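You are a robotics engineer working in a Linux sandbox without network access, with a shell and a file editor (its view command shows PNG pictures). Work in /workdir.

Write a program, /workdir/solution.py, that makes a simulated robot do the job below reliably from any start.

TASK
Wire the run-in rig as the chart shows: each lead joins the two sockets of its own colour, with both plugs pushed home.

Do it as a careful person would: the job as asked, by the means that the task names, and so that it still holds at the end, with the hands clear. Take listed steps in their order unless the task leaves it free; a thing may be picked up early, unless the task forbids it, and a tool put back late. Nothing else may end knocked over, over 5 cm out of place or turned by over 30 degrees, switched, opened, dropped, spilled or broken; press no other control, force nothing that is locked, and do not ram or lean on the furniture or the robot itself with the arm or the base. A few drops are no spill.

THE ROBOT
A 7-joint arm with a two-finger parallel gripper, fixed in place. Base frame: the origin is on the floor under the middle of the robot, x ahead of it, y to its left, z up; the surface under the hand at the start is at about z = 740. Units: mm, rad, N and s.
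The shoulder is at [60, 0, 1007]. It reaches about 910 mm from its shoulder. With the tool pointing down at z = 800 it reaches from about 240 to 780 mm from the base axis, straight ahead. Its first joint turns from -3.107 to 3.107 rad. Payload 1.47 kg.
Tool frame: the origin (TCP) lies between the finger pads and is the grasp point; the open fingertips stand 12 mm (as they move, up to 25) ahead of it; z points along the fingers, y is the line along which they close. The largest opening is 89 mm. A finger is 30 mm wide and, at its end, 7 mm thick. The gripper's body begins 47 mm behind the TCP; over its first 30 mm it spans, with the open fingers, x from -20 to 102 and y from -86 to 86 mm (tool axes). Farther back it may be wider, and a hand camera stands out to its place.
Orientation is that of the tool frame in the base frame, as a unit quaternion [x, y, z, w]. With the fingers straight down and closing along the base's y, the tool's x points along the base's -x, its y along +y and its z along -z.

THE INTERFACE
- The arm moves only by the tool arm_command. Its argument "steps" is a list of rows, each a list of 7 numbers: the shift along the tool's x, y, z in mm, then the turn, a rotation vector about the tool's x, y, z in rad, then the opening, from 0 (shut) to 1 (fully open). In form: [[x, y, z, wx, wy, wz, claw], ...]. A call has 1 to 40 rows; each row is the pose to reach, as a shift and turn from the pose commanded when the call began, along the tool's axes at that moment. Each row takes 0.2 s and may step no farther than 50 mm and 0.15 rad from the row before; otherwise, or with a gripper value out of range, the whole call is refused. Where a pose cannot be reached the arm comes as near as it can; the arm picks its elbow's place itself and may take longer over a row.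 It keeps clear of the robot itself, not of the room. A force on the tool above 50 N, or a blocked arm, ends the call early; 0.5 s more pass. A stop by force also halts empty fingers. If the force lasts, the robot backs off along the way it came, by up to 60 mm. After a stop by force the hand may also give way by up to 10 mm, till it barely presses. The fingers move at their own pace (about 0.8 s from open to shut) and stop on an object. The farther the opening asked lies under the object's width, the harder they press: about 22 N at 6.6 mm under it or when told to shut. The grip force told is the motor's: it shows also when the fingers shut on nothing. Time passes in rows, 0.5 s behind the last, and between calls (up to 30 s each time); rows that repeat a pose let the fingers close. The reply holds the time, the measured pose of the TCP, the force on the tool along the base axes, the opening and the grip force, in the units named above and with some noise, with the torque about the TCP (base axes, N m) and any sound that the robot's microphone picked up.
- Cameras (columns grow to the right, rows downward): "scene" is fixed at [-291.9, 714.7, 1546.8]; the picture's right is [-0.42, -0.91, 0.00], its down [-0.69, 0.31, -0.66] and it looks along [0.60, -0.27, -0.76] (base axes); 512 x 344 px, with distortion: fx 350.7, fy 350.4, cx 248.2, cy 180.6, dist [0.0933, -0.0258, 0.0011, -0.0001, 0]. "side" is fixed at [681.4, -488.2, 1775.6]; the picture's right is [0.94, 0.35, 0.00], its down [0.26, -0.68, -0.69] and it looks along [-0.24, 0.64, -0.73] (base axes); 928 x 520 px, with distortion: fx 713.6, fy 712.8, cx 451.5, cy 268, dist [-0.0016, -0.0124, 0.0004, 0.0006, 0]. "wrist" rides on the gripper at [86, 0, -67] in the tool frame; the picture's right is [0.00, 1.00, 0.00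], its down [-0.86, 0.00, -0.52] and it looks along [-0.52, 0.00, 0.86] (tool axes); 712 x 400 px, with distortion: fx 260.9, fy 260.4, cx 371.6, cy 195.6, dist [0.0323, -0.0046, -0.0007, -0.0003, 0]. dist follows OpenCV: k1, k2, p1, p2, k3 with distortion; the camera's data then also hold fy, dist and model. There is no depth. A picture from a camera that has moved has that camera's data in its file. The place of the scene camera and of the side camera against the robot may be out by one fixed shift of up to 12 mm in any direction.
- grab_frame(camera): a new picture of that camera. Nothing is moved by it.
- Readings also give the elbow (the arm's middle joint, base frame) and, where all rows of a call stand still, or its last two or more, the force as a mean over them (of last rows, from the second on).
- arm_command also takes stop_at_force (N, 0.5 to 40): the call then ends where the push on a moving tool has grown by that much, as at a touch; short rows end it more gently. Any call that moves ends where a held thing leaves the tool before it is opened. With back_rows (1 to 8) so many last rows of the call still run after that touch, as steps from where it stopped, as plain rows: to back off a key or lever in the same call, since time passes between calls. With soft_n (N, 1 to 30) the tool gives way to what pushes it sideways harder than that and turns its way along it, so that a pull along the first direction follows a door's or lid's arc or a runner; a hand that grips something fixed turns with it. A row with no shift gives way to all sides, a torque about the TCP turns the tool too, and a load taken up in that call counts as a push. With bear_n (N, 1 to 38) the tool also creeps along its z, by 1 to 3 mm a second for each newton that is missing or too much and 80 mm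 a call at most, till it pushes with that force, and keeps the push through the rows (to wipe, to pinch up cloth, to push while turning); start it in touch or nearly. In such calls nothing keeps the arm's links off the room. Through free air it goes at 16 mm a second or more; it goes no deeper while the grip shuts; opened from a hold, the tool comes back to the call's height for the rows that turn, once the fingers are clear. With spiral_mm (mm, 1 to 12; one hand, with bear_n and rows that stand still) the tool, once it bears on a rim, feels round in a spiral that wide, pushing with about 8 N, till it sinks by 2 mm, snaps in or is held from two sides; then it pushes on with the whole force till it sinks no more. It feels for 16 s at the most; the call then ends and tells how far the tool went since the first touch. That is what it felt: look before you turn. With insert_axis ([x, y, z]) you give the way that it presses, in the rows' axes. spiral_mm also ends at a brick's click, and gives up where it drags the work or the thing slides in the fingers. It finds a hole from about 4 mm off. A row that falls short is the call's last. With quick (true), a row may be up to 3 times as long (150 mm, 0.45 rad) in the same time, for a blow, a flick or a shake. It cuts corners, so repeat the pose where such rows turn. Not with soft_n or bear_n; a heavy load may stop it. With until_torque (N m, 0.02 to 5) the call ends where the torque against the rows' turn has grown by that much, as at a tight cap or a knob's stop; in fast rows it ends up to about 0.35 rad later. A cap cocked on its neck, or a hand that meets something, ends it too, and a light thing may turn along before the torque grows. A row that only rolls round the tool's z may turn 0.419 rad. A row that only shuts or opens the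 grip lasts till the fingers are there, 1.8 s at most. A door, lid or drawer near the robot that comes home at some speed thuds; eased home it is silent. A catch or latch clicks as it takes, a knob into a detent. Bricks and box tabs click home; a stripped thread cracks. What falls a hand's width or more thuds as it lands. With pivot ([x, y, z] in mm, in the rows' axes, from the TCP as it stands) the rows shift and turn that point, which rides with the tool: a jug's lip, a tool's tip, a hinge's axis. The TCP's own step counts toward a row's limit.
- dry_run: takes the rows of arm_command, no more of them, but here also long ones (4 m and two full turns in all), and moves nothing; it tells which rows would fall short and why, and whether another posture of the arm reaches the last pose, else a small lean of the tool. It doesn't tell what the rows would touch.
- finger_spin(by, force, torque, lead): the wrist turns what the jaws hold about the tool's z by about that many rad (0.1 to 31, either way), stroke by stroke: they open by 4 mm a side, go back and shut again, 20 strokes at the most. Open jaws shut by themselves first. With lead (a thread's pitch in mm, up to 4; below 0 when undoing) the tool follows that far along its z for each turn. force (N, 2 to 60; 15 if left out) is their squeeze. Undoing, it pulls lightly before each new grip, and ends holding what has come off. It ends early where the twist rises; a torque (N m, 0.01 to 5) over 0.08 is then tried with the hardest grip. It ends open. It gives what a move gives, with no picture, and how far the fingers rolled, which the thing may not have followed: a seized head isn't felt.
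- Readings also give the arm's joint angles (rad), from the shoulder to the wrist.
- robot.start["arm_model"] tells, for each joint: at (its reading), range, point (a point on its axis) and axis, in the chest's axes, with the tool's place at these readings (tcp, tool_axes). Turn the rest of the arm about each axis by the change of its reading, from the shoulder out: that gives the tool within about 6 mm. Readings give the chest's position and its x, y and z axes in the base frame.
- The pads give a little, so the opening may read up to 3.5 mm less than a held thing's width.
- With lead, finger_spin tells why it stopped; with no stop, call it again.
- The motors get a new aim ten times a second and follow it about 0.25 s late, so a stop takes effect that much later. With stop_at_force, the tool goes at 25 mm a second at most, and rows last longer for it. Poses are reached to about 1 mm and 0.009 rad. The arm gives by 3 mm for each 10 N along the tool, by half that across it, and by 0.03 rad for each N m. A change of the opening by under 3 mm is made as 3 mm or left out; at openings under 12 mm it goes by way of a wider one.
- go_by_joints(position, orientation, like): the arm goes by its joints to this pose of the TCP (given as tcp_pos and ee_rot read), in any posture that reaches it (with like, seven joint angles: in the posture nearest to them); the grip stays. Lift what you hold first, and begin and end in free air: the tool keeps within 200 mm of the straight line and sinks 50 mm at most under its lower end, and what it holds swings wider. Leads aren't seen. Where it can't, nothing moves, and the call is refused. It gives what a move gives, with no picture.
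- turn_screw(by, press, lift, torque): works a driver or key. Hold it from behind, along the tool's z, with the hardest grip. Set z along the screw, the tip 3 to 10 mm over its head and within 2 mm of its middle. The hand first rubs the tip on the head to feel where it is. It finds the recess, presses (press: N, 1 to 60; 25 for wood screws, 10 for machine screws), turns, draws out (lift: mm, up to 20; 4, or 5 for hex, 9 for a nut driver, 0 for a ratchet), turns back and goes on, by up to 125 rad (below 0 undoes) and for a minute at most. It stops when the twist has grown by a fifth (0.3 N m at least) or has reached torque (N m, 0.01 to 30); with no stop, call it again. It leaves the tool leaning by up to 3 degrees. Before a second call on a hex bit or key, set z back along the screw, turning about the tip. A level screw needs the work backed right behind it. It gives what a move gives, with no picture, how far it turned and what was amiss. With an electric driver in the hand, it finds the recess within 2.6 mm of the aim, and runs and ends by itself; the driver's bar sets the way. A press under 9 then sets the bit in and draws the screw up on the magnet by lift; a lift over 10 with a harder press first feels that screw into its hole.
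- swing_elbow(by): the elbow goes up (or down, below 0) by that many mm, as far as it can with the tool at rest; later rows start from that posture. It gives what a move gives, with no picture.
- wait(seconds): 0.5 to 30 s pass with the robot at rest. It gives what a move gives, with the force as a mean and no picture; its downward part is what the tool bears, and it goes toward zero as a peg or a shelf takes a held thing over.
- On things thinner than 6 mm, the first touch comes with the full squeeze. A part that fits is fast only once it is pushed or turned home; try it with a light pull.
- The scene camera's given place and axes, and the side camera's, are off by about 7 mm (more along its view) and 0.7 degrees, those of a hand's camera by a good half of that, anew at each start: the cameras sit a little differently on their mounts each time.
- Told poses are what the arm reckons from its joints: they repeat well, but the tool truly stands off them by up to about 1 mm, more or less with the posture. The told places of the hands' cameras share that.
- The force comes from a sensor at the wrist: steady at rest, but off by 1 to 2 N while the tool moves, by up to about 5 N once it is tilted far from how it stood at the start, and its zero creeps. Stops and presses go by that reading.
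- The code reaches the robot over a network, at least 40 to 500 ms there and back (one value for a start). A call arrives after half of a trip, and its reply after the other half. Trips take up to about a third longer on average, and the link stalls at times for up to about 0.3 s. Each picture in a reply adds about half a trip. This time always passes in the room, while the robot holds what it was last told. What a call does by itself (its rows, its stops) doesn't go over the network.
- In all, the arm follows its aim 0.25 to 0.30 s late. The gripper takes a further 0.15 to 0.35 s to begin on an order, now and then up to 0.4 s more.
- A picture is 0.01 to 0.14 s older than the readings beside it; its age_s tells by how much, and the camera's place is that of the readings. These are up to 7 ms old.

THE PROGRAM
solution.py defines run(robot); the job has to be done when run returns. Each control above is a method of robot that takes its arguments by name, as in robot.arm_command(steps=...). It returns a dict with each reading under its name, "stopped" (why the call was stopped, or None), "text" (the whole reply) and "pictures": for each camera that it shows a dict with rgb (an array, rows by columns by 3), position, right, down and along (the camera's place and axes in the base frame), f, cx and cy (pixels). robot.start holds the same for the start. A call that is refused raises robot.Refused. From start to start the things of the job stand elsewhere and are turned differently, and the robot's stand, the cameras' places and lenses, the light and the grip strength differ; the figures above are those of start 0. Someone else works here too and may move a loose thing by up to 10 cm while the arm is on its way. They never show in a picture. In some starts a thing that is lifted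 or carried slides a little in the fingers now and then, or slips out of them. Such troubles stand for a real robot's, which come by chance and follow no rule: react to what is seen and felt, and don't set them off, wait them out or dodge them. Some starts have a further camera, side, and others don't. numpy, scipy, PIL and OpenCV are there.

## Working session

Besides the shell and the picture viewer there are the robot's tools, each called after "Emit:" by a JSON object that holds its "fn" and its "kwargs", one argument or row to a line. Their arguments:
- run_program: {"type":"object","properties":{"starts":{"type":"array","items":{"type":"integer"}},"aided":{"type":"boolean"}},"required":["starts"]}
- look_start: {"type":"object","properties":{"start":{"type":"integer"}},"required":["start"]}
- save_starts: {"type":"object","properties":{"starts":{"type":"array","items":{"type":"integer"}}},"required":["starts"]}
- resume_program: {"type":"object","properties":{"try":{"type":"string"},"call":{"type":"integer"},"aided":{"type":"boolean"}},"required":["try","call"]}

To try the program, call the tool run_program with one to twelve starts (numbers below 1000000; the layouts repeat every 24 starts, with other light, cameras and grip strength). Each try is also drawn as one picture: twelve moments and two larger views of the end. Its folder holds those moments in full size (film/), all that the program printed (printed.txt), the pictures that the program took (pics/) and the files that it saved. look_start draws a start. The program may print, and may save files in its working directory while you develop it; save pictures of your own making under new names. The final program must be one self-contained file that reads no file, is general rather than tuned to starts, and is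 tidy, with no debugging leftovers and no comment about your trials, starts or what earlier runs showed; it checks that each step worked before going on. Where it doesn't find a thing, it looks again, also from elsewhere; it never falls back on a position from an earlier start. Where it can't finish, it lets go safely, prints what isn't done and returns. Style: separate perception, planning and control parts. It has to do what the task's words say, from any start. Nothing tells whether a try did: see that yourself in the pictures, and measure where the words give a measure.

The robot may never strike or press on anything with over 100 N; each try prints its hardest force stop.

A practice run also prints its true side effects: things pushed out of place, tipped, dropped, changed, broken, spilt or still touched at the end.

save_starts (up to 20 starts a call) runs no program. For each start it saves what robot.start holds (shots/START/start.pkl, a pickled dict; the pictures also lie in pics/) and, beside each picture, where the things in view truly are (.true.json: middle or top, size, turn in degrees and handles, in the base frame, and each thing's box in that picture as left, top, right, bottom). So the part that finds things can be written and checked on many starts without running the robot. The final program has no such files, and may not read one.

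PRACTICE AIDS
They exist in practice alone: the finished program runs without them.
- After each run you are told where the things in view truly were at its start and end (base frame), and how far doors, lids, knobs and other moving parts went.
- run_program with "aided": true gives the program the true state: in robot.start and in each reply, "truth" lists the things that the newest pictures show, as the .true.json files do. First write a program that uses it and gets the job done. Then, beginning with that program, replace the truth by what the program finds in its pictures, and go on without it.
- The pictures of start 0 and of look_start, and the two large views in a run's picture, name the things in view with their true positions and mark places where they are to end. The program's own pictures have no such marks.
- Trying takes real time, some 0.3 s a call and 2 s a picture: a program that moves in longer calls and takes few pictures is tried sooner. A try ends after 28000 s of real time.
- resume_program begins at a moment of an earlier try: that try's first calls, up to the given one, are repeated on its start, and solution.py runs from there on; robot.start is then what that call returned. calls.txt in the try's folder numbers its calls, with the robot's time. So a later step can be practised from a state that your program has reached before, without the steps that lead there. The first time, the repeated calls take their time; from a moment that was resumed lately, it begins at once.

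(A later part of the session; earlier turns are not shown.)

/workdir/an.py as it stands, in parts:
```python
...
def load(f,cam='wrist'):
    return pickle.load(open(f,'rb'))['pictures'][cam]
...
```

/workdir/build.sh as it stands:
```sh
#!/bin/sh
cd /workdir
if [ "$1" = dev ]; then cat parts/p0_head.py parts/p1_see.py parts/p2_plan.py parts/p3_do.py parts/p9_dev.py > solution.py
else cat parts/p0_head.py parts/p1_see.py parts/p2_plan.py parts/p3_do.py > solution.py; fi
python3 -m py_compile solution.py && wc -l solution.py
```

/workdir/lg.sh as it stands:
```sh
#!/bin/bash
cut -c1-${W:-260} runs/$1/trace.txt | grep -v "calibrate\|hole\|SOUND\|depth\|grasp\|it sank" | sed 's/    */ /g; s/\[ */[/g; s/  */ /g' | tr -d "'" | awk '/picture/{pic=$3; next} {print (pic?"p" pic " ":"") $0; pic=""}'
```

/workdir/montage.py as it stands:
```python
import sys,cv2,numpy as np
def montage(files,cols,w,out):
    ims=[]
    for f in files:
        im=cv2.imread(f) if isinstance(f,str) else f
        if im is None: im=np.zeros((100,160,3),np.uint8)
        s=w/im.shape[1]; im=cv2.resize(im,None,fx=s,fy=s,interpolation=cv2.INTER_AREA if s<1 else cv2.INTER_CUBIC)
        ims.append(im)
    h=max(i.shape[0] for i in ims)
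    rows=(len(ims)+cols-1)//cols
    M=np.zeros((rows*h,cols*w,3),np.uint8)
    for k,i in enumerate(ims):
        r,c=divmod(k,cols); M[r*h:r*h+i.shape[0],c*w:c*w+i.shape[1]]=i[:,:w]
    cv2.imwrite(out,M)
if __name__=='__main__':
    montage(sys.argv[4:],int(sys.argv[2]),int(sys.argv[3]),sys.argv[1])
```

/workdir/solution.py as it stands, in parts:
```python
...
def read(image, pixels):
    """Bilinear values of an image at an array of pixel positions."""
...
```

```bash
cd /workdir && for r in 105 121; do echo == $r; W=170 ./lg.sh 021_start$r | grep -v "pin \|gap \|loose\|shut 12" | tail -n +2; done | head -150
```

```text
== 105
 52.1 MOVE (black, [-90.8 160.6 6.7] h5, 0.99, 1) [bla>yel, gre>yel]
 52.1 pick (body, set 8, 26.0, 1.5, lean 0, direct, , 0.0 0.0 0.0, [0. -2.8])
 90.3 pick (body, set 8, 26.0, 1.5, lean 0, direct, , 0.0 0.0 0.0, [0. -2.8])
 127.5 MOVE (black, [-78.3 44.1 7.2] h-26, 0.94, 3) [bla>yel, gre>yel]
 127.5 pick (body, set 8, 26.0, 1.5, lean 0, direct, , 0.0 0.0 0.0, [0. -2.5])
 140.3 pick (body, set 8, 26.0, 1.5, lean 0, direct, , 0.0 0.0 0.0, [0. -2.5])
 179.3 MOVE (red, [-27.5 320.7 6.6] h33, 0.98, 2) [gre>yel]
 179.3 pick (body, set 8, 26.0, 1.5, lean 12, direct, , 0.0 1.0 1.1, [0.2 -3. ])
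 193.0 pick (body, set 8, 26.0, 1.5, lean 12, direct, , 0.0 1.0 1.1, [0.2 -3. ])
 234.3 SPIRAL
 243.2 MOVE (red, [-93.8 415.9 6.8] h34, 0.73, 0) [gre>yel]
 243.2 pick (body, set 8, 26.0, 1.5, lean 0, direct, , 0.0 0.0 0.0, [0. -2.9])
 255.9 pick (body, set 8, 26.0, 1.5, lean 0, direct, , 0.4 0.4 1.5, [1. -3.])
 266.8 pick (body, set 8, 26.0, 1.5, lean 0, direct, , 0.0 0.0 0.6, [1.1 -3. ])
 306.9 MOVE (green, [-140.7 -60. 6.9] h-0, 0.97, 5) [gre>yel]
 306.9 pick (body, set 8, 26.0, 5.3, lean 0, direct, , 2.5 2.5 2.6, [0.4 -3. ])
 318.7 by joints [-0.693, 0.742, 1.77, 2.082, -0.756, 1.328, -2.555]
 321.6 pick (body, set 8, 26.0, 5.3, lean 0, direct, , 1.0 1.0 1.1, [0.3 -3. ])
 359.9 MOVE (yellow, [-31.4 -159. 7.3] h15, 0.98, 7) [gre>yel]
 359.9 pick (body, set 8, 26.0, 1.5, lean 0, direct, , 0.1 0.1 0.6, [0. 2.7])
 377.4 by joints [0.887, 0.096, -0.312, 1.969, 0.03, 1.084, 2.655]
 380.5 pick (body, set 8, 26.0, 5.3, lean 0, direct, , 1.9 1.9 1.9, [0. 2.7])
 419.3 MOVE (green, [-140.7 -176. 6.5] h1, 0.73, 8) []
 419.3 pick (body, set 8, 26.0, 5.3, lean 0, direct, , 2.5 2.5 2.5, [0. 2.9])
 431.3 pick (body, set 8, 26.0, 5.3, lean 0, direct, , 2.2 2.2 3.6, [-1.3 3. ])
 444.6 pick (body, set 8, 26.0, 1.5, lean 0, direct, , 0.0 0.0 0.8, [-1.3 3. ])
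 485.0 MOVE (blue, [-6.8 -279.4 7.1] h16, 0.73, 9) []
 485.0 pick (body, set 8, 26.0, 5.3, lean 6, direct, , 2.5 3.0 3.5, [0.1 2.4])
 498.5 by joints [-0.028, 0.169, 0.384, 1.904, 0.002, 1.002, 2.424]
 501.6 pick (body, set 8, 26.0, 5.3, lean 6, direct, , 2.5 3.0 3.0, [0.1 2.4])
 540.6 MOVE (yellow, [-64.1 -49.2 7.2] h9, 0.94, 4) []
 540.6 pick (cord, set 50, 21.0, 0.8, lean 0, STAGE, , 1.9 8.3 8.3, [0. 2.6])
 553.7 pick (cord, set 127, 26.0, 0.8, lean 0, STAGE, , 0.1 7.7 8.2, [0. 2.1])
 579.6 shut 3.6 True force 28.0
 579.6 set down [-140. -0. 6.5] h65
 609.9 search yellow True
 609.9 MOVE (blue, [18.5 -386.2 6.8] h-9, 0.99, 6) []
 609.9 pick (body, set 8, 26.0, 5.3, lean 0, direct, , 2.1 2.1 2.1, [0. 2.8])
 619.1 pick (body, set 8, 26.0, 1.5, lean 0, direct, , 1.7 1.7 1.8, [0. 2.8])
 670.4 MOVE None []
 680.4 search yellow True
 680.4 MOVE (yellow, [-89.2 -42.3 6.5] h30, 0.94, 4) []
 680.4 pick (cord, set 128, 26.0, 0.8, lean 0, STAGE, , 0.0 7.6 7.6, [0. 1.9])
 703.6 shut 3.2 True force 27.8
 703.6 set down [-140. -20. 6.5] h65
 731.5 search yellow True
 731.5 MOVE (yellow, [-100.1 -45.7 6.6] h44, 0.96, 4) []
 731.5 pick (cord, set 129, 26.0, 0.8, lean 0, STAGE, , 1.5 9.1 9.1, [0. 2.])
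 754.8 shut 3.2 True force 27.6
 754.8 set down [-140. -20. 6.5] h65
 780.0 search yellow True
 780.0 MOVE (yellow, [-102.8 -46.7 6.5] h46, 0.93, 4) []
 780.0 pick (cord, set 109, 26.0, 0.8, lean 0, STAGE, , 3.0 10.2 10.2, [0. 2.3])
 787.6 pick (cord, set 109, 26.0, 0.8, lean 0, STAGE, , 3.0 10.2 10.2, [0. 2.3])
 803.2 shut 3.6 True force 27.4
 803.2 set down [-140. -20. 6.5] h65
 830.3 search yellow True
 830.3 MOVE (yellow, [-109.3 -42. 6.5] h46, 0.97, 4) []
 830.3 pick (cord, set 70, 21.0, 0.8, lean 0, STAGE, , 5.2 12.0 12.0, [0. 2.4])
 838.2 pick (body, set 8, 26.0, 5.3, lean 0, direct, , 4.0 4.0 4.6, [0. 2.4])
 848.9 pick (body, set 8, 26.0, 5.3, lean 0, direct, , 4.0 4.0 4.1, [0. 2.4])
 886.3 MOVE None []
 928.0 by joints [1.288, 0.316, 0.033, 1.67, -0.012, 1.157, -2.599]
== 121
 51.2 pick (body, set 8, 26.0, 1.5, lean 22, direct, , 0.0 1.9 1.9, [-0.1 -2.9])
 89.3 pick (body, set 8, 21.0, 1.5, lean 22, direct, , 0.0 2.3 2.3, [-0.1 -2.9])
 107.0 shut 13.3 True force 27.7
 138.7 MOVE (blue, [-76.2 -394.9 6.5] h-30, 0.73, 9) [gre>yel, red>bla]
 138.7 pick (body, set 8, 26.0, 1.5, lean 0, direct, , 0.0 0.0 0.5, [0.3 -3. ])
 153.9 SETBACK a blue plug is not where it was seen
 153.9 MOVE (blue, [-101.2 -312. 7.9] h-60, 0.99, 9) [gre>yel, red>bla]
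 153.9 pick (body, set 8, 26.0, 1.5, lean 0, direct, , 0.0 0.0 0.5, [-0. -2.5])
 167.4 pick (body, set 8, 26.0, 1.5, lean 0, direct, , 0.0 0.0 0.5, [-0. -2.5])
 208.8 MOVE (green, [-166.9 -100.5 7.1] h7, 0.98, 8) [gre>yel, red>bla]
 208.8 pick (body, set 8, 26.0, 1.5, lean 0, direct, , 0.0 0.0 0.5, [-0. 2.9])
 226.1 by joints [0.07, -0.047, 0.625, 2.126, 0.026, 1.052, 2.922]
 229.4 pick (body, set 8, 26.0, 1.5, lean 0, direct, , 0.0 0.0 0.0, [-0. 3.])
 246.2 shut 13.3 True force 28.2
 274.4 MOVE (yellow, [-98.4 -21.2 7.8] h-25, 0.98, 7) [red>bla]
 274.4 pick (body, set 8, 26.0, 1.5, lean 0, direct, , 0.0 0.0 0.7, [-1.2 3. ])
 288.2 by joints [2.025, 0.904, -1.6, 1.782, 0.911, 1.463, 3.06]
 291.4 pick (body, set 8, 26.0, 1.5, lean 0, direct, , 0.0 0.0 0.7, [-1.2 3. ])
 336.6 MOVE (yellow, [-47.8 83.1 7.2] h-26, 0.73, 4) [red>bla]
 336.6 pick (body, set 8, 26.0, 1.5, lean 0, direct, , 0.0 0.0 0.5, [-0. -2.4])
 356.5 by joints [0.815, 0.3, 0.281, 1.71, -0.091, 1.148, -2.358]
 359.8 pick (body, set 8, 26.0, 1.5, lean 0, direct, , 0.0 0.0 1.1, [-0. 2.6])
 379.9 by joints [1.248, 0.271, -0.279, 1.751, 0.08, 1.133, 2.594]
 383.2 pick (body, set 8, 26.0, 1.5, lean 0, direct, , 0.0 0.0 0.1, [-0. 2.6])
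 424.5 MOVE (green, [-180.3 15.2 7. ] h5, 0.74, 5) [red>bla]
 424.5 pick (body, set 8, 26.0, 5.3, lean 0, direct, , 1.0 1.0 1.2, [-0.5 3. ])
 437.7 REFUSED go_by_joints it found no way there; nothing moved
 443.9 by joints [-0.293, 1.384, 1.977, 2.021, -1.211, 1.841, -0.082]
 450.3 SETBACK a green plug is not where it was seen
 450.3 MOVE (black, [-85.7 132.5 6.9] h11, 0.97, 3) [red>bla]
 450.3 pick (body, set 8, 26.0, 1.5, lean 0, direct, , 0.0 0.0 0.5, [-0. -3.])
 464.4 by joints [0.747, 0.368, 0.461, 1.644, -0.173, 1.171, -2.878]
 467.7 pick (body, set 8, 26.0, 1.5, lean 0, direct, , 0.0 0.0 0.0, [-0. -3.])
 508.9 MOVE (red, [-127.6 188.3 7.2] h47, 0.99, 2) []
 508.9 pick (body, set 8, 26.0, 1.5, lean 0, direct, , 0.0 0.0 0.4, [0.9 -3. ])
 524.2 pick (body, set 8, 26.0, 1.5, lean 0, direct, , 0.0 0.0 0.4, [0.9 -3. ])
 567.1 MOVE (black, [-106.8 247. 6.5] h10, 0.73, 1) []
 567.1 pick (body, set 8, 26.0, 1.5, lean 0, direct, , 0.0 0.0 0.0, [-0. -2.8])
 579.9 pick (body, set 8, 26.0, 1.5, lean 0, direct, , 0.0 0.0 0.5, [0.3 -3. ])
 584.1 pick (body, set 8, 26.0, 1.5, lean 0, direct, , 0.0 0.0 0.0, [0.3 -3. ])
 626.5 SPIRAL
 635.5 MOVE (red, [-199.2 289.3 6.9] h45, 0.74, 0) []
 635.5 pick (body, set 8, 26.0, 1.5, lean 0, direct, , 0.0 0.0 0.1, [0.4 -3. ])
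 647.1 pick (body, set 8, 26.0, 1.5, lean 0, STAGE, , 0.0 0.0 4.5, [-0. 2.5])
 664.2 by joints [1.417, 0.286, 0.052, 1.717, -0.014, 1.141, 2.508]
 667.4 pick (body, set 8, 26.0, 1.5, lean 0, STAGE, , 0.0 0.0 3.5, [-0. 2.5])
 688.1 set down [-160. 260. 6.5] h30
 707.2 MOVE (red, [-159.8 263.7 6.9] h53, 0.98, 0) []
 707.2 pick (body, set 8, 26.0, 1.5, lean 0, direct, , 0.0 0.0 0.8, [0.8 -3. ])
 724.3 by joints [0.464, 0.66, 1.227, 1.632, -0.639, 1.312, -3.06]
 727.6 pick (body, set 8, 26.0, 1.5, lean 0, direct, , 0.0 0.0 0.3, [0.8 -3. ])
 772.5 MOVE (green, [-99.7 -88.2 6.6] h37, 0.97, 5) []
 772.5 pick (body, set 8, 26.0, 5.3, lean 0, direct, , 5.5 5.5 6.1, [-0. 2.4])
 787.5 by joints [0.78, 0.183, -0.059, 1.857, 0.016, 1.101, 2.419]
 790.7 pick (body, set 8, 26.0, 5.3, lean 0, direct, , 5.8 5.8 5.8, [-0. 2.5])
 824.2 STOP call 287 force [0.1, -2.5, 1.3] 12.7
 827.9 STOP call 289 force [1.0, -1.4, -0.2] 12.7
 834.6 STOP call 292 force [-0.1, -2.7, -3.6] 24.4
 842.1 STOP call 296 force [0.4, -2.5, -6.8] 29.2
 847.1 STOP call 298 force [0.8, -1.4, -7.6] 34.1
 889.5 shut 13.3 True force 27.4
 892.0 STOP call 317 force [6.7, 3.9, -0.2] 12.7
 899.0 MOVE None []
 943.4 by joints [1.052, 0.49, 0.297, 1.442, -0.15, 1.234, -2.557]
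```

```bash
cd /workdir && python3 - <<'EOF'
import pickle, glob, numpy as np
np.set_printoptions(precision=2, suppress=True, linewidth=200)
for d in sorted(glob.glob('runs/02[01]_*')):
    L = pickle.load(open(d + '/log.pkl', 'rb'))
    prev = None
    lo = min((r['elbow'][2], i) for i, (n, kw, r) in enumerate(L) if isinstance(r, dict) and 'elbow' in r)
    print(d, 'lowest elbow', lo)
    for i, (n, kw, r) in enumerate(L):
        if n == 'go_by_joints':
            like = np.array(kw['like'])
            if isinstance(r, str): print('   ', i, 'from', prev, 'like', like, 'REFUSED')
            elif np.abs(np.array(r['joint angles']) - like).max() > 0.9: print('   ', i, 'from', prev, 'like', like, 'got', np.array(r['joint angles']), 'elbow', r['elbow'])
        if isinstance(r, dict) and 'joint angles' in r: prev = np.array(r['joint angles'])
EOF
```

```text
runs/020_start100 lowest elbow (1117.0, 17)
runs/020_start101 lowest elbow (1018.1, 111)
runs/020_start103 lowest elbow (1108.9, 17)
runs/020_start104 lowest elbow (1119.9, 207)
runs/020_start106 lowest elbow (1083.1, 234)
runs/020_start107 lowest elbow (1018.9, 20)
    18 from [ 1.95 -0.25 -1.38  2.12 -0.28  1.09 -3.02] like [-0.11  0.36  0.65  2.11 -0.31  0.76 -2.99] got [-0.73  1.43  2.    2.01 -1.25  1.89 -2.37] elbow [304.9, -157.0, 1070.0]
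    161 from [ 2.62  0.48 -1.81  2.15  0.52  1.17  2.96] like [ 1.95  0.3  -0.93  2.5   0.5   0.51  2.99] REFUSED
    211 from [-0.85  0.84  1.84  2.13 -0.82  1.38 -2.54] like [ 0.01  0.18  0.63  2.55 -0.25  0.46 -2.99] got [-0.85  0.84  1.84  2.13 -0.82  1.38 -2.54] elbow [236.0, -121.9, 1214.0]
runs/020_start97 lowest elbow (1109.9, 272)
runs/020_start98 lowest elbow (1067.1, 267)
    118 from [ 2.62  0.44 -1.85  2.16  0.46  1.15  2.95] like [ 1.6   0.37 -0.68  2.32  0.44  0.57  2.99] REFUSED
    144 from [-0.84  0.41  1.87  2.17 -0.43  1.14 -2.99] like [ 0.14  0.38  0.74  2.32 -0.46  0.59 -2.99] got [-0.7   0.64  1.83  2.15 -0.66  1.26 -2.81] elbow [218.9, -68.0, 1249.0]
runs/021_start102 lowest elbow (1078.2, 183)
runs/021_start105 lowest elbow (1096.0, 100)
    119 from [-0.69  0.74  1.77  2.08 -0.75  1.33 -2.56] like [ 0.41  0.26  0.37  2.4  -0.19  0.51 -2.99] got [-0.69  0.74  1.77  2.08 -0.76  1.33 -2.56] elbow [238.8, -82.1, 1229.8]
runs/021_start121 lowest elbow (973.1, 151)
    148 from [ 2.67  0.26 -1.79  2.13  0.28  1.09  3.  ] like [ 1.5   0.33 -0.52  2.33  0.31  0.55  2.99] REFUSED
    149 from [ 2.67  0.26 -1.79  2.13  0.28  1.09  3.  ] like [0.96 0.4  0.   1.8  0.   1.   2.2 ] got [-0.29  1.38  1.98  2.02 -1.21  1.84 -0.08] elbow [346.2, -36.2, 1081.9]
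runs/021_start122 lowest elbow (1013.0, 123)
    120 from [ 2.61  0.45 -1.85  2.16  0.47  1.16  2.96] like [ 1.64  0.38 -0.71  2.32  0.47  0.57  2.99] REFUSED
    121 from [ 2.61  0.45 -1.85  2.16  0.47  1.16  2.96] like [0.9 0.4 0.  1.8 0.  1.  2.2] got [-0.47  1.21  1.93  2.09 -1.08  1.68 -0.13] elbow [320.9, -76.1, 1128.7]
    220 from [ 1.81  0.97 -1.83  2.06  0.93  1.49  2.62] like [ 1.26  0.28 -0.82  2.48  0.44  0.51  2.99] got [ 1.82  0.93 -1.81  2.06  0.9   1.46  2.63] elbow [53.0, 232.9, 1193.1]
runs/021_start127 lowest elbow (1108.9, 19)
runs/021_start131 lowest elbow (976.2, 55)
    18 from [ 1.94 -0.24 -1.38  2.12 -0.27  1.09 -3.04] like [-0.12  0.36  0.66  2.11 -0.32  0.77 -2.99] got [-0.73  1.44  2.    2.   -1.25  1.9  -2.38] elbow [304.8, -156.8, 1068.0]
    52 from [ 2.63  0.47 -1.82  2.15  0.5   1.17  2.96] like [ 1.93  0.29 -0.92  2.5   0.49  0.51  2.99] REFUSED
    53 from [ 2.63  0.47 -1.82  2.15  0.5   1.17  2.96] like [0.96 0.4  0.   1.8  0.   1.   2.2 ] got [-0.35  1.33  1.97  2.07 -1.16  1.78 -0.09] elbow [339.0, -49.2, 1097.2]
    128 from [-0.83  0.86  1.83  2.12 -0.84  1.41 -2.56] like [-0.07  0.2   0.7   2.55 -0.29  0.46 -2.99] got [-0.84  0.86  1.84  2.12 -0.84  1.41 -2.56] elbow [241.1, -125.0, 1208.0]
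runs/021_start96 lowest elbow (1084.2, 173)
runs/021_start99 lowest elbow (1117.0, 42)
    26 from [-0.85  0.94  1.79  2.02 -0.92  1.47 -2.58] like [-0.05  0.39  0.57  2.27 -0.38  0.58 -2.99] got [-0.85  0.94  1.79  2.02 -0.92  1.47 -2.58] elbow [250.9, -138.8, 1189.2]
```

```bash
cd /workdir && grep -n "call" runs/021_start121/trace.txt | sed -n 18,30p | cut -c1-120; sed -n '/ 787.5/,$p' runs/021_start121/trace.txt | cut -c1-200
```

```text
81: 321.4    picture 18 call 108
87: 336.6    picture 19 call 115
93: 359.8    picture 20 call 121
97: 383.2    picture 21 call 127
102: 409.4    picture 22 call 137
108: 424.5    picture 23 call 144
115: 450.3    picture 24 call 152
121: 467.7    picture 25 call 158
126: 493.6    picture 26 call 168
132: 508.9    picture 27 call 175
137: 524.2    picture 28 call 179
142: 551.7    picture 29 call 189
148: 567.1    picture 30 call 196
 787.5    by joints [0.78, 0.183, -0.059, 1.857, 0.016, 1.101, 2.419]
 790.7    picture 41 call 274
 790.7    loose *gre [-101.8  -87.5    6.6] h35 0.98 ; kept 0
 790.7    pick ('body', 'set 8', 26.0, 5.3, 'lean 0', 'direct', '', '5.8 5.8 5.8', '[-0.   2.5]')
 806.8    shut 12.7 True force 27.7
 806.8    grasp [-7.9 -0.  24.3]
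 816.0    picture 42 call 284
 816.0    pin [ 3.9  0.  -3.1] pitch -7.2
 816.0    hole [-0.  -0.2 -0.5]
 821.5    depth [ 4.3 -0.  -1. ] F [-3.2 -2.5  0.3]
 824.2    STOP call 287 force [0.1, -2.5, 1.3] 12.7
 827.9    STOP call 289 force [1.0, -1.4, -0.2] 12.7
 829.3    depth [11.9 -1.1 -3.5] F [ 0.9 -1.1 -0.2]
 834.6    STOP call 292 force [-0.1, -2.7, -3.6] 24.4
 838.9    picture 43 call 295
 838.9    loose  ; kept 0
 838.9    gap 5 10.7
 842.1    STOP call 296 force [0.4, -2.5, -6.8] 29.2
 847.1    STOP call 298 force [0.8, -1.4, -7.6] 34.1
 858.7    picture 44 call 303
 867.9    picture 45 call 307
 867.9    gap 5 10.0
 867.9    gap 5 10.6
 889.5    shut 13.3 True force 27.4
 892.0    STOP call 317 force [6.7, 3.9, -0.2] 12.7
 892.0    SOUND snap
 899.0    picture 46 call 321
 899.0    gap 5 0.2
 899.0 MOVE None []
 909.1    picture 47 call 325
 909.1    gap 8 -0.7
 909.1    gap 9 -0.3
 909.1    gap 7 0.1
 919.0    picture 48 call 329
 919.0    gap 4 0.3
 919.0    gap 5 -0.2
 919.0    gap 6 -0.8
 928.6    picture 49 call 333
 928.6    gap 2 0.2
 928.6    gap 3 -0.3
 943.4    by joints [1.052, 0.49, 0.297, 1.442, -0.15, 1.234, -2.557]
 946.9    picture 50 call 339
 946.9    gap 0 -0.1
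 946.9    gap 1 -0.3
 953.9 real 1306 pictures 50
```

```bash
cd /workdir && cp -r parts tmp/parts_021 && ./build.sh && grep -n "pickle\|open(\|truth\|trace.txt\|say(" solution.py; awk 'length>120' solution.py | wc -l; tail -22 solution.py; python3 - <<'EOF'
import ast, collections
src = open('/workdir/solution.py').read()
tree = ast.parse(src)
defs = [n.name for n in ast.walk(tree) if isinstance(n, (ast.FunctionDef, ast.ClassDef))]
defs += [t.id for n in tree.body if isinstance(n, ast.Assign) for x in n.targets for t in ast.walk(x) if isinstance(t, ast.Name)]
uses = collections.Counter([n.id for n in ast.walk(tree) if isinstance(n, ast.Name) and isinstance(n.ctx, ast.Load)] + [n.attr for n in ast.walk(tree) if isinstance(n, ast.Attribute) and isinstance(n.ctx, ast.Load)])
print('unused:', [d for d in defs if not uses[d] and not d.startswith('__')])
stored = {n.attr for n in ast.walk(tree) if isinstance(n, ast.Attribute) and isinstance(n.ctx, ast.Store)}
print('attributes never read:', [a for a in stored if not uses[a]])
for f in ast.walk(tree):
    if isinstance(f, ast.FunctionDef):
        st = {n.id for n in ast.walk(f) if isinstance(n, ast.Name) and isinstance(n.ctx, ast.Store)} | {a.arg for a in f.args.args}
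        ld = {n.id for n in ast.walk(f) if isinstance(n, ast.Name) and isinstance(n.ctx, ast.Load)}
        u = st - ld - {'_', 'self'}
        if u: print(f.name, u)
EOF
```

```text
1740 solution.py
0
                elif self.inspect():
                    break
            except (Setback, self.arm.robot.Refused, ValueError, cv2.error) as setback:
                print("Trying again:", setback)
                if self.arm.claw == 0:
                    self.lay_down()

    def do(self):
        """Does the job; returns what is left undone."""
        bench = self.bench
        if not (self.find_rig() and self.survey()):
            return ["the rig's sockets were not found, so no lead is plugged in"]
        self.work()
        if self.rise(TRAVEL_HEIGHT):
            self.arm.move(self.planner.in_lane(self.arm.aim, TRAVEL_HEIGHT))
        return [f"{colour} socket {k + 1} of 10 has " + ("a plug that is not home" if k in bench.seated else "no plug")
                for k, (colour, _) in enumerate(SOCKETS) if k not in self.home]


def run(robot):
    undone = Wiring(robot).do()
    print("Not done: " + "; ".join(undone) if undone else "All ten plugs are home.")
unused: ['run']
attributes never read: []
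```

Emit:
{"fn": "run_program", "kwargs": {
  "starts": [12,13,14,15,16,17]
}}

```text
start 12: the program ran to its end; ended at 974 s after 361 calls; force stops 0; side effects: none; picture: runs/022_start12/film.png
truly, at the start (base frame, mm): red lead middle [174.0, 376.0, 743.0]; red plug middle [179.0, 487.0, 746.0], turned -34.0 degrees; red plug middle [276.0, 423.0, 746.0], turned -34.0 degrees; black lead middle [237.0, 329.0, 744.0]; black plug middle [217.0, 439.0, 746.0], turned -21.0 degrees; black plug middle [326.0, 397.0, 746.0], turned -21.0 degrees; yellow lead middle [358.0, 323.0, 743.0]; yellow plug middle [434.0, 403.0, 746.0], turned -74.0 degrees; yellow plug middle [467.0, 291.0, 746.0], turned -75.0 degrees; green lead middle [391.0, 215.0, 744.0]; green plug middle [424.0, 322.0, 747.0], turned -47.0 degrees; green plug middle [501.0, 237.0, 746.0], turned -48.0 degrees; blue lead middle [714.0, 14.0, 743.0]; blue plug middle [687.0, 123.0, 746.0], turned -17.0 degrees; blue plug middle [798.0, 89.0, 746.0], turned -17.0 degrees
truly, at the end (base frame, mm): red lead middle [291.0, 437.0, 770.0]; red plug middle [316.0, 543.0, 786.0], turned -45.0 degrees; red plug middle [398.0, 462.0, 786.0], turned -45.0 degrees; black lead middle [316.0, 410.0, 772.0]; black plug middle [343.0, 517.0, 786.0], turned -45.0 degrees; black plug middle [424.0, 436.0, 786.0], turned -45.0 degrees; yellow lead middle [482.0, 270.0, 791.0]; yellow plug middle [605.0, 255.0, 786.0], turned -45.0 degrees; yellow plug middle [493.0, 366.0, 786.0], turned -84.0 degrees; green lead middle [512.0, 221.0, 771.0]; green plug middle [520.0, 340.0, 786.0], turned -45.0 degrees; green plug middle [631.0, 229.0, 786.0], turned -45.0 degrees; blue lead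 middle [538.0, 194.0, 773.0]; blue plug middle [546.0, 314.0, 786.0], turned -45.0 degrees; blue plug middle [657.0, 202.0, 786.0], turned -45.0 degrees
Trying again: missed a black plug
Trying again: a yellow plug is not where it was seen
All ten plugs are home.

start 13: the program ran to its end; ended at 688 s after 297 calls; force stops 0; side effects: none; picture: runs/022_start13/film.png
truly, at the start (base frame, mm): red lead middle [91.0, 448.0, 743.0]; red plug middle [98.0, 560.0, 746.0], turned -35.0 degrees; red plug middle [193.0, 494.0, 746.0], turned -35.0 degrees; black lead middle [196.0, 315.0, 742.0]; black plug middle [188.0, 427.0, 746.0], turned -27.0 degrees; black plug middle [291.0, 373.0, 747.0], turned -27.0 degrees; yellow lead middle [244.0, 443.0, 744.0]; yellow plug middle [259.0, 557.0, 746.0], turned -42.0 degrees; yellow plug middle [345.0, 480.0, 746.0], turned -42.0 degrees; green lead middle [313.0, 365.0, 743.0]; green plug middle [386.0, 450.0, 746.0], turned -72.0 degrees; green plug middle [422.0, 340.0, 746.0], turned -72.0 degrees; blue lead middle [543.0, 115.0, 743.0]; blue plug middle [568.0, 224.0, 746.0], turned -44.0 degrees; blue plug middle [651.0, 143.0, 746.0], turned -44.0 degrees
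truly, at the end (base frame, mm): red lead middle [223.0, 506.0, 773.0]; red plug middle [246.0, 614.0, 786.0], turned -45.0 degrees; red plug middle [327.0, 533.0, 786.0], turned -45.0 degrees; black lead middle [247.0, 480.0, 770.0]; black plug middle [272.0, 588.0, 786.0], turned -45.0 degrees; black plug middle [353.0, 506.0, 786.0], turned -45.0 degrees; yellow lead middle [418.0, 315.0, 770.0]; yellow plug middle [423.0, 437.0, 786.0], turned -45.0 degrees; yellow plug middle [534.0, 325.0, 786.0], turned -45.0 degrees; green lead middle [441.0, 292.0, 771.0]; green plug middle [449.0, 411.0, 786.0], turned -45.0 degrees; green plug middle [561.0, 299.0, 786.0], turned -45.0 degrees; blue lead middle [467.0, 265.0, 773.0]; blue plug middle [475.0, 385.0, 786.0], turned -45.0 degrees; blue plug middle [587.0, 273.0, 786.0], turned -45.0 degrees
Trying again: a blue plug is not where it was seen
All ten plugs are home.

start 14: the program ran to its end; ended at 721 s after 269 calls; force stops 0; side effects: none; picture: runs/022_start14/film.png
truly, at the start (base frame, mm): red lead middle [58.0, 583.0, 743.0]; red plug middle [102.0, 686.0, 746.0], turned -54.0 degrees; red plug middle [170.0, 591.0, 746.0], turned -54.0 degrees; black lead middle [254.0, 440.0, 743.0]; black plug middle [237.0, 550.0, 746.0], turned -23.0 degrees; black plug middle [344.0, 506.0, 746.0], turned -22.0 degrees; yellow lead middle [292.0, 312.0, 743.0]; yellow plug middle [339.0, 414.0, 746.0], turned -56.0 degrees; yellow plug middle [404.0, 317.0, 746.0], turned -56.0 degrees; green lead middle [385.0, 163.0, 743.0]; green plug middle [420.0, 269.0, 746.0], turned -49.0 degrees; green plug middle [496.0, 182.0, 746.0], turned -49.0 degrees; blue lead middle [669.0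, 78.0, 743.0]; blue plug middle [643.0, 187.0, 746.0], turned -18.0 degrees; blue plug middle [754.0, 152.0, 746.0], turned -18.0 degrees
truly, at the end (base frame, mm): red lead middle [295.0, 472.0, 776.0]; red plug middle [281.0, 578.0, 786.0], turned -45.0 degrees; red plug middle [363.0, 497.0, 786.0], turned 49.0 degrees; black lead middle [281.0, 445.0, 772.0]; black plug middle [308.0, 552.0, 786.0], turned -45.0 degrees; black plug middle [389.0, 471.0, 786.0], turned -45.0 degrees; yellow lead middle [450.0, 281.0, 774.0]; yellow plug middle [458.0, 402.0, 786.0], turned -45.0 degrees; yellow plug middle [570.0, 290.0, 786.0], turned -45.0 degrees; green lead middle [476.0, 256.0, 771.0]; green plug middle [484.0, 375.0, 786.0], turned -45.0 degrees; green plug middle [596.0, 264.0, 786.0], turned -45.0 degrees; blue lead middle [502.0, 230.0, 773.0]; blue plug middle [511.0, 349.0, 786.0], turned -45.0 degrees; blue plug middle [622.0, 238.0, 786.0], turned -45.0 degrees
All ten plugs are home.

start 15: the program ran to its end; ended at 666 s after 273 calls; force stops 0; side effects: none; picture: runs/022_start15/film.png
truly, at the start (base frame, mm): red lead middle [69.0, 660.0, 743.0]; red plug middle [119.0, 760.0, 746.0], turned -58.0 degrees; red plug middle [181.0, 662.0, 746.0], turned -58.0 degrees; black lead middle [151.0, 491.0, 743.0]; black plug middle [223.0, 576.0, 746.0], turned -71.0 degrees; black plug middle [260.0, 466.0, 746.0], turned -71.0 degrees; yellow lead middle [257.0, 366.0, 743.0]; yellow plug middle [330.0, 451.0, 746.0], turned -72.0 degrees; yellow plug middle [366.0, 341.0, 746.0], turned -72.0 degrees; green lead middle [398.0, 217.0, 743.0]; green plug middle [422.0, 326.0, 746.0], turned -44.0 degrees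; green plug middle [506.0, 246.0, 746.0], turned -44.0 degrees; blue lead middle [619.0, 71.0, 743.0]; blue plug middle [580.0, 176.0, 746.0], turned -11.0 degrees; blue plug middle [694.0, 155.0, 746.0], turned -10.0 degrees
truly, at the end (base frame, mm): red lead middle [220.0, 507.0, 772.0]; red plug middle [246.0, 614.0, 786.0], turned -45.0 degrees; red plug middle [327.0, 533.0, 786.0], turned -45.0 degrees; black lead middle [246.0, 481.0, 769.0]; black plug middle [272.0, 588.0, 786.0], turned -45.0 degrees; black plug middle [353.0, 506.0, 786.0], turned -45.0 degrees; yellow lead middle [414.0, 317.0, 773.0]; yellow plug middle [423.0, 437.0, 786.0], turned -45.0 degrees; yellow plug middle [534.0, 325.0, 786.0], turned -45.0 degrees; green lead middle [441.0, 292.0, 769.0]; green plug middle [449.0, 411.0, 786.0], turned -45.0 degrees; green plug middle [561.0, 299.0, 786.0], turned -45.0 degrees; blue lead middle [468.0, 265.0, 771.0]; blue plug middle [475.0, 385.0, 786.0], turned -45.0 degrees; blue plug middle [587.0, 273.0, 786.0], turned -45.0 degrees
Trying again: a blue plug is not where it was seen
Trying again: a red plug is not where it was seen
All ten plugs are home.

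start 16: the program ran to its end; ended at 767 s after 306 calls; force stops 0; side effects: none; picture: runs/022_start16/film.png
truly, at the start (base frame, mm): red lead middle [218.0, 281.0, 742.0]; red plug middle [235.0, 392.0, 746.0], turned -41.0 degrees; red plug middle [325.0, 315.0, 747.0], turned -38.0 degrees; black lead middle [341.0, 263.0, 745.0]; black plug middle [412.0, 328.0, 746.0], turned -74.0 degrees; black plug middle [443.0, 217.0, 746.0], turned -74.0 degrees; yellow lead middle [532.0, 135.0, 743.0]; yellow plug middle [536.0, 247.0, 746.0], turned -33.0 degrees; yellow plug middle [633.0, 183.0, 746.0], turned -33.0 degrees; green lead middle [563.0, 32.0, 743.0]; green plug middle [527.0, 138.0, 747.0], turned -13.0 degrees; green plug middle [640.0, 113.0, 746.0], turned -13.0 degrees; blue lead middle [688.0, -82.0, 743.0]; blue plug middle [679.0, 30.0, 746.0], turned -27.0 degrees; blue plug middle [783.0, -22.0, 746.0], turned -27.0 degrees
truly, at the end (base frame, mm): red lead middle [360.0, 366.0, 772.0]; red plug middle [387.0, 473.0, 786.0], turned -45.0 degrees; red plug middle [469.0, 391.0, 786.0], turned -45.0 degrees; black lead middle [385.0, 355.0, 773.0]; black plug middle [413.0, 446.0, 786.0], turned -45.0 degrees; black plug middle [495.0, 365.0, 786.0], turned -45.0 degrees; yellow lead middle [556.0, 177.0, 770.0]; yellow plug middle [564.0, 296.0, 786.0], turned -45.0 degrees; yellow plug middle [676.0, 184.0, 786.0], turned -45.0 degrees; green lead middle [582.0, 150.0, 772.0]; green plug middle [590.0, 270.0, 786.0], turned -45.0 degrees; green plug middle [702.0, 158.0, 786.0], turned -45.0 degrees; blue lead middle [608.0, 123.0, 777.0]; blue plug middle [617.0, 243.0, 786.0], turned -45.0 degrees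; blue plug middle [728.0, 132.0, 786.0], turned -45.0 degrees
Trying again: no way to grip a red plug
Trying again: a blue plug is not where it was seen
All ten plugs are home.

start 17: the program ran to its end; ended at 799 s after 320 calls; force stops 0; side effects: none; picture: runs/022_start17/film.png
truly, at the start (base frame, mm): red lead middle [119.0, 657.0, 743.0]; red plug middle [187.0, 746.0, 746.0], turned -68.0 degrees; red plug middle [230.0, 638.0, 746.0], turned -68.0 degrees; black lead middle [201.0, 463.0, 743.0]; black plug middle [282.0, 540.0, 746.0], turned -78.0 degrees; black plug middle [307.0, 427.0, 746.0], turned -78.0 degrees; yellow lead middle [361.0, 378.0, 747.0]; yellow plug middle [366.0, 493.0, 746.0], turned -36.0 degrees; yellow plug middle [460.0, 424.0, 746.0], turned -36.0 degrees; green lead middle [312.0, 274.0, 743.0]; green plug middle [355.0, 377.0, 746.0], turned -54.0 degrees; green plug middle [424.0, 283.0, 746.0], turned -54.0 degrees; blue lead middle [499.0, 120.0, 743.0]; blue plug middle [532.0, 227.0, 746.0], turned -48.0 degrees; blue plug middle [610.0, 140.0, 746.0], turned -48.0 degrees
truly, at the end (base frame, mm): red lead middle [290.0, 507.0, 771.0]; red plug middle [316.0, 614.0, 786.0], turned -45.0 degrees; red plug middle [398.0, 533.0, 786.0], turned -45.0 degrees; black lead middle [317.0, 481.0, 768.0]; black plug middle [343.0, 588.0, 786.0], turned -45.0 degrees; black plug middle [424.0, 506.0, 786.0], turned -45.0 degrees; yellow lead middle [488.0, 314.0, 774.0]; yellow plug middle [493.0, 437.0, 786.0], turned -45.0 degrees; yellow plug middle [605.0, 325.0, 786.0], turned -45.0 degrees; green lead middle [511.0, 292.0, 773.0]; green plug middle [519.0, 411.0, 786.0],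 turned -45.0 degrees; green plug middle [631.0, 299.0, 786.0], turned -45.0 degrees; blue lead middle [538.0, 266.0, 769.0]; blue plug middle [546.0, 385.0, 786.0], turned -45.0 degrees; blue plug middle [657.0, 273.0, 786.0], turned -45.0 degrees
Trying again: a yellow plug is not where it was seen
Trying again: no way to grip a green plug
Trying again: a red plug is not where it was seen
All ten plugs are home.
```

View /workdir/runs/022_start12/film.png

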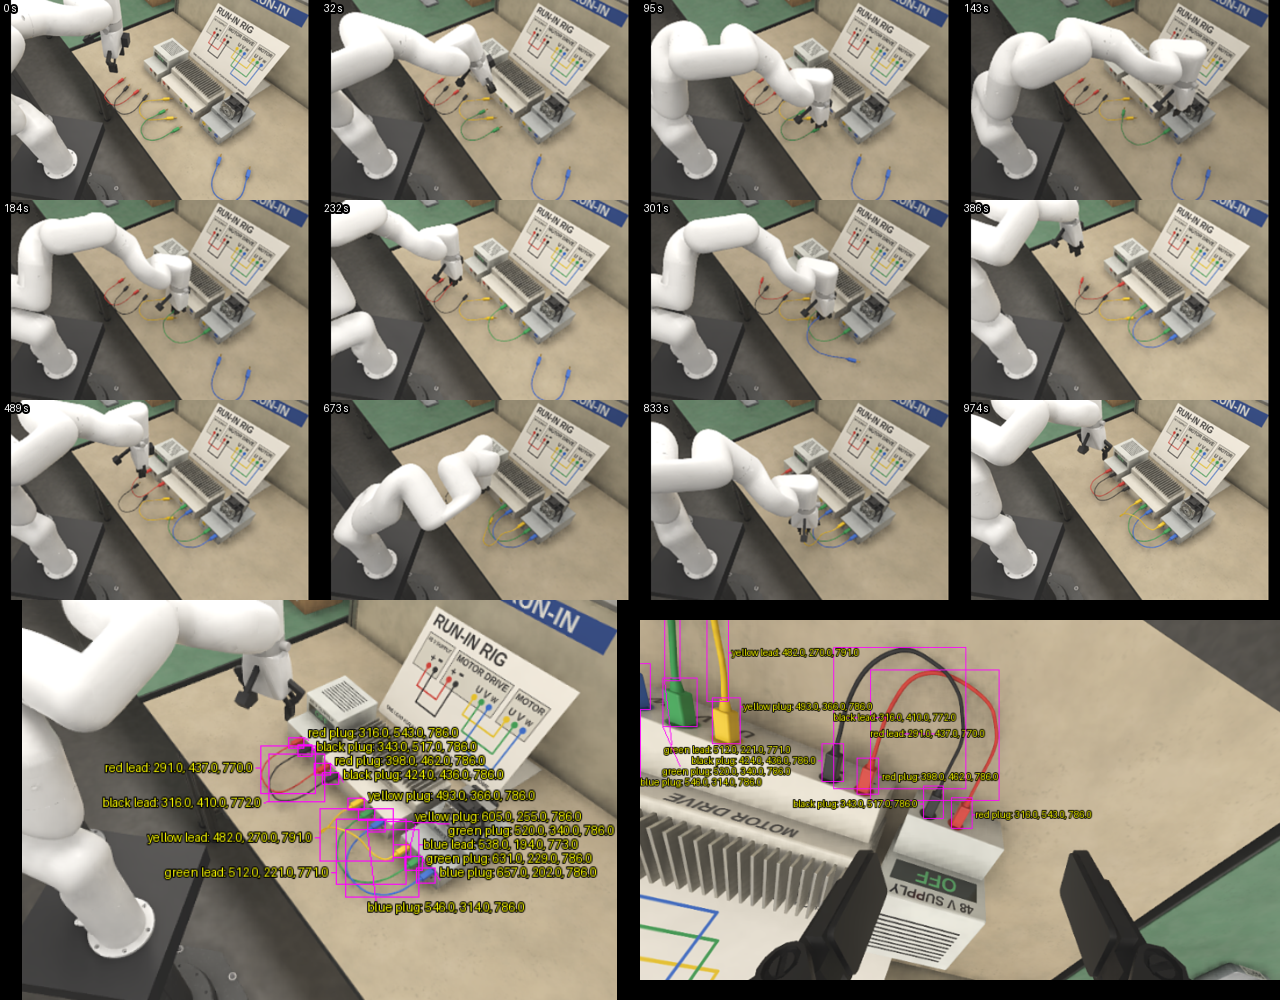

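View /workdir/runs/022_start14/film.png

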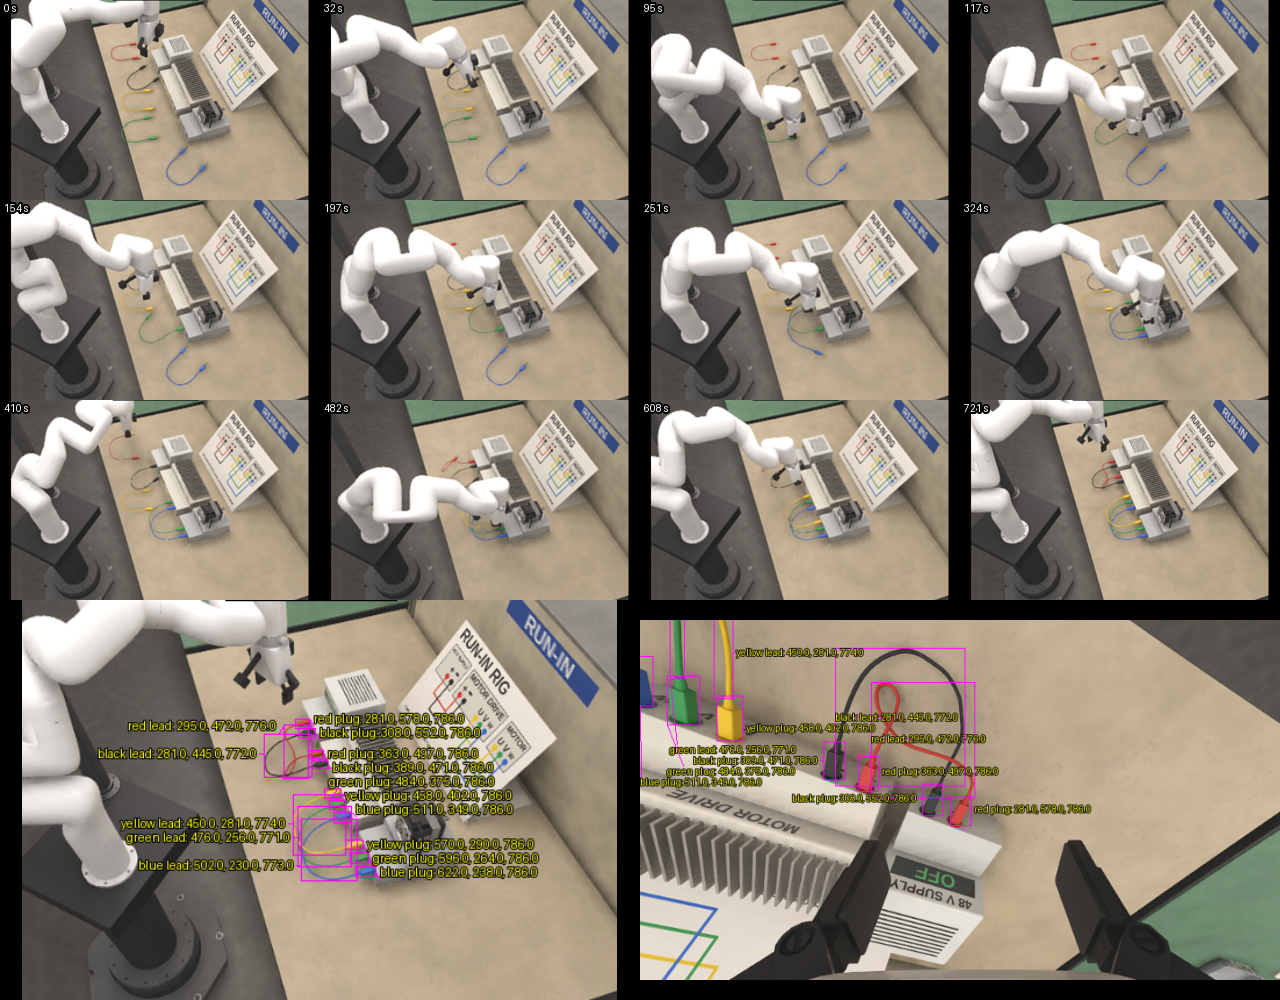

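```bash
cd /workdir; ls runs/022_start12/pics | tail -8; ls runs/022_start14/pics | tail -8; ls runs/022_start14/film; cat t_raw.py
```

```text
393_wrist.json
393_wrist.png
397_wrist.json
397_wrist.png
401_wrist.json
401_wrist.png
405_wrist.json
405_wrist.png
295_wrist.json
295_wrist.png
299_wrist.json
299_wrist.png
303_wrist.json
303_wrist.png
308_wrist.json
308_wrist.png
00_0s.png
01_32s.png
02_95s.png
03_117s.png
04_154s.png
05_197s.png
06_251s.png
07_324s.png
08_410s.png
09_482s.png
10_608s.png
11_721s.png
import sys,glob,cv2
from montage import montage
fs=sorted(glob.glob(f'runs/{sys.argv[1]}/pics/*_wrist.png')); ims=[]
for k in sys.argv[2].split(','):
    im=cv2.imread(fs[int(k)]); cv2.putText(im,k,(8,28),0,1,(255,0,255),2); ims.append(im)
montage(ims,int(sys.argv[3]),int(sys.argv[4]),'/workdir/tmp/m.png')
```

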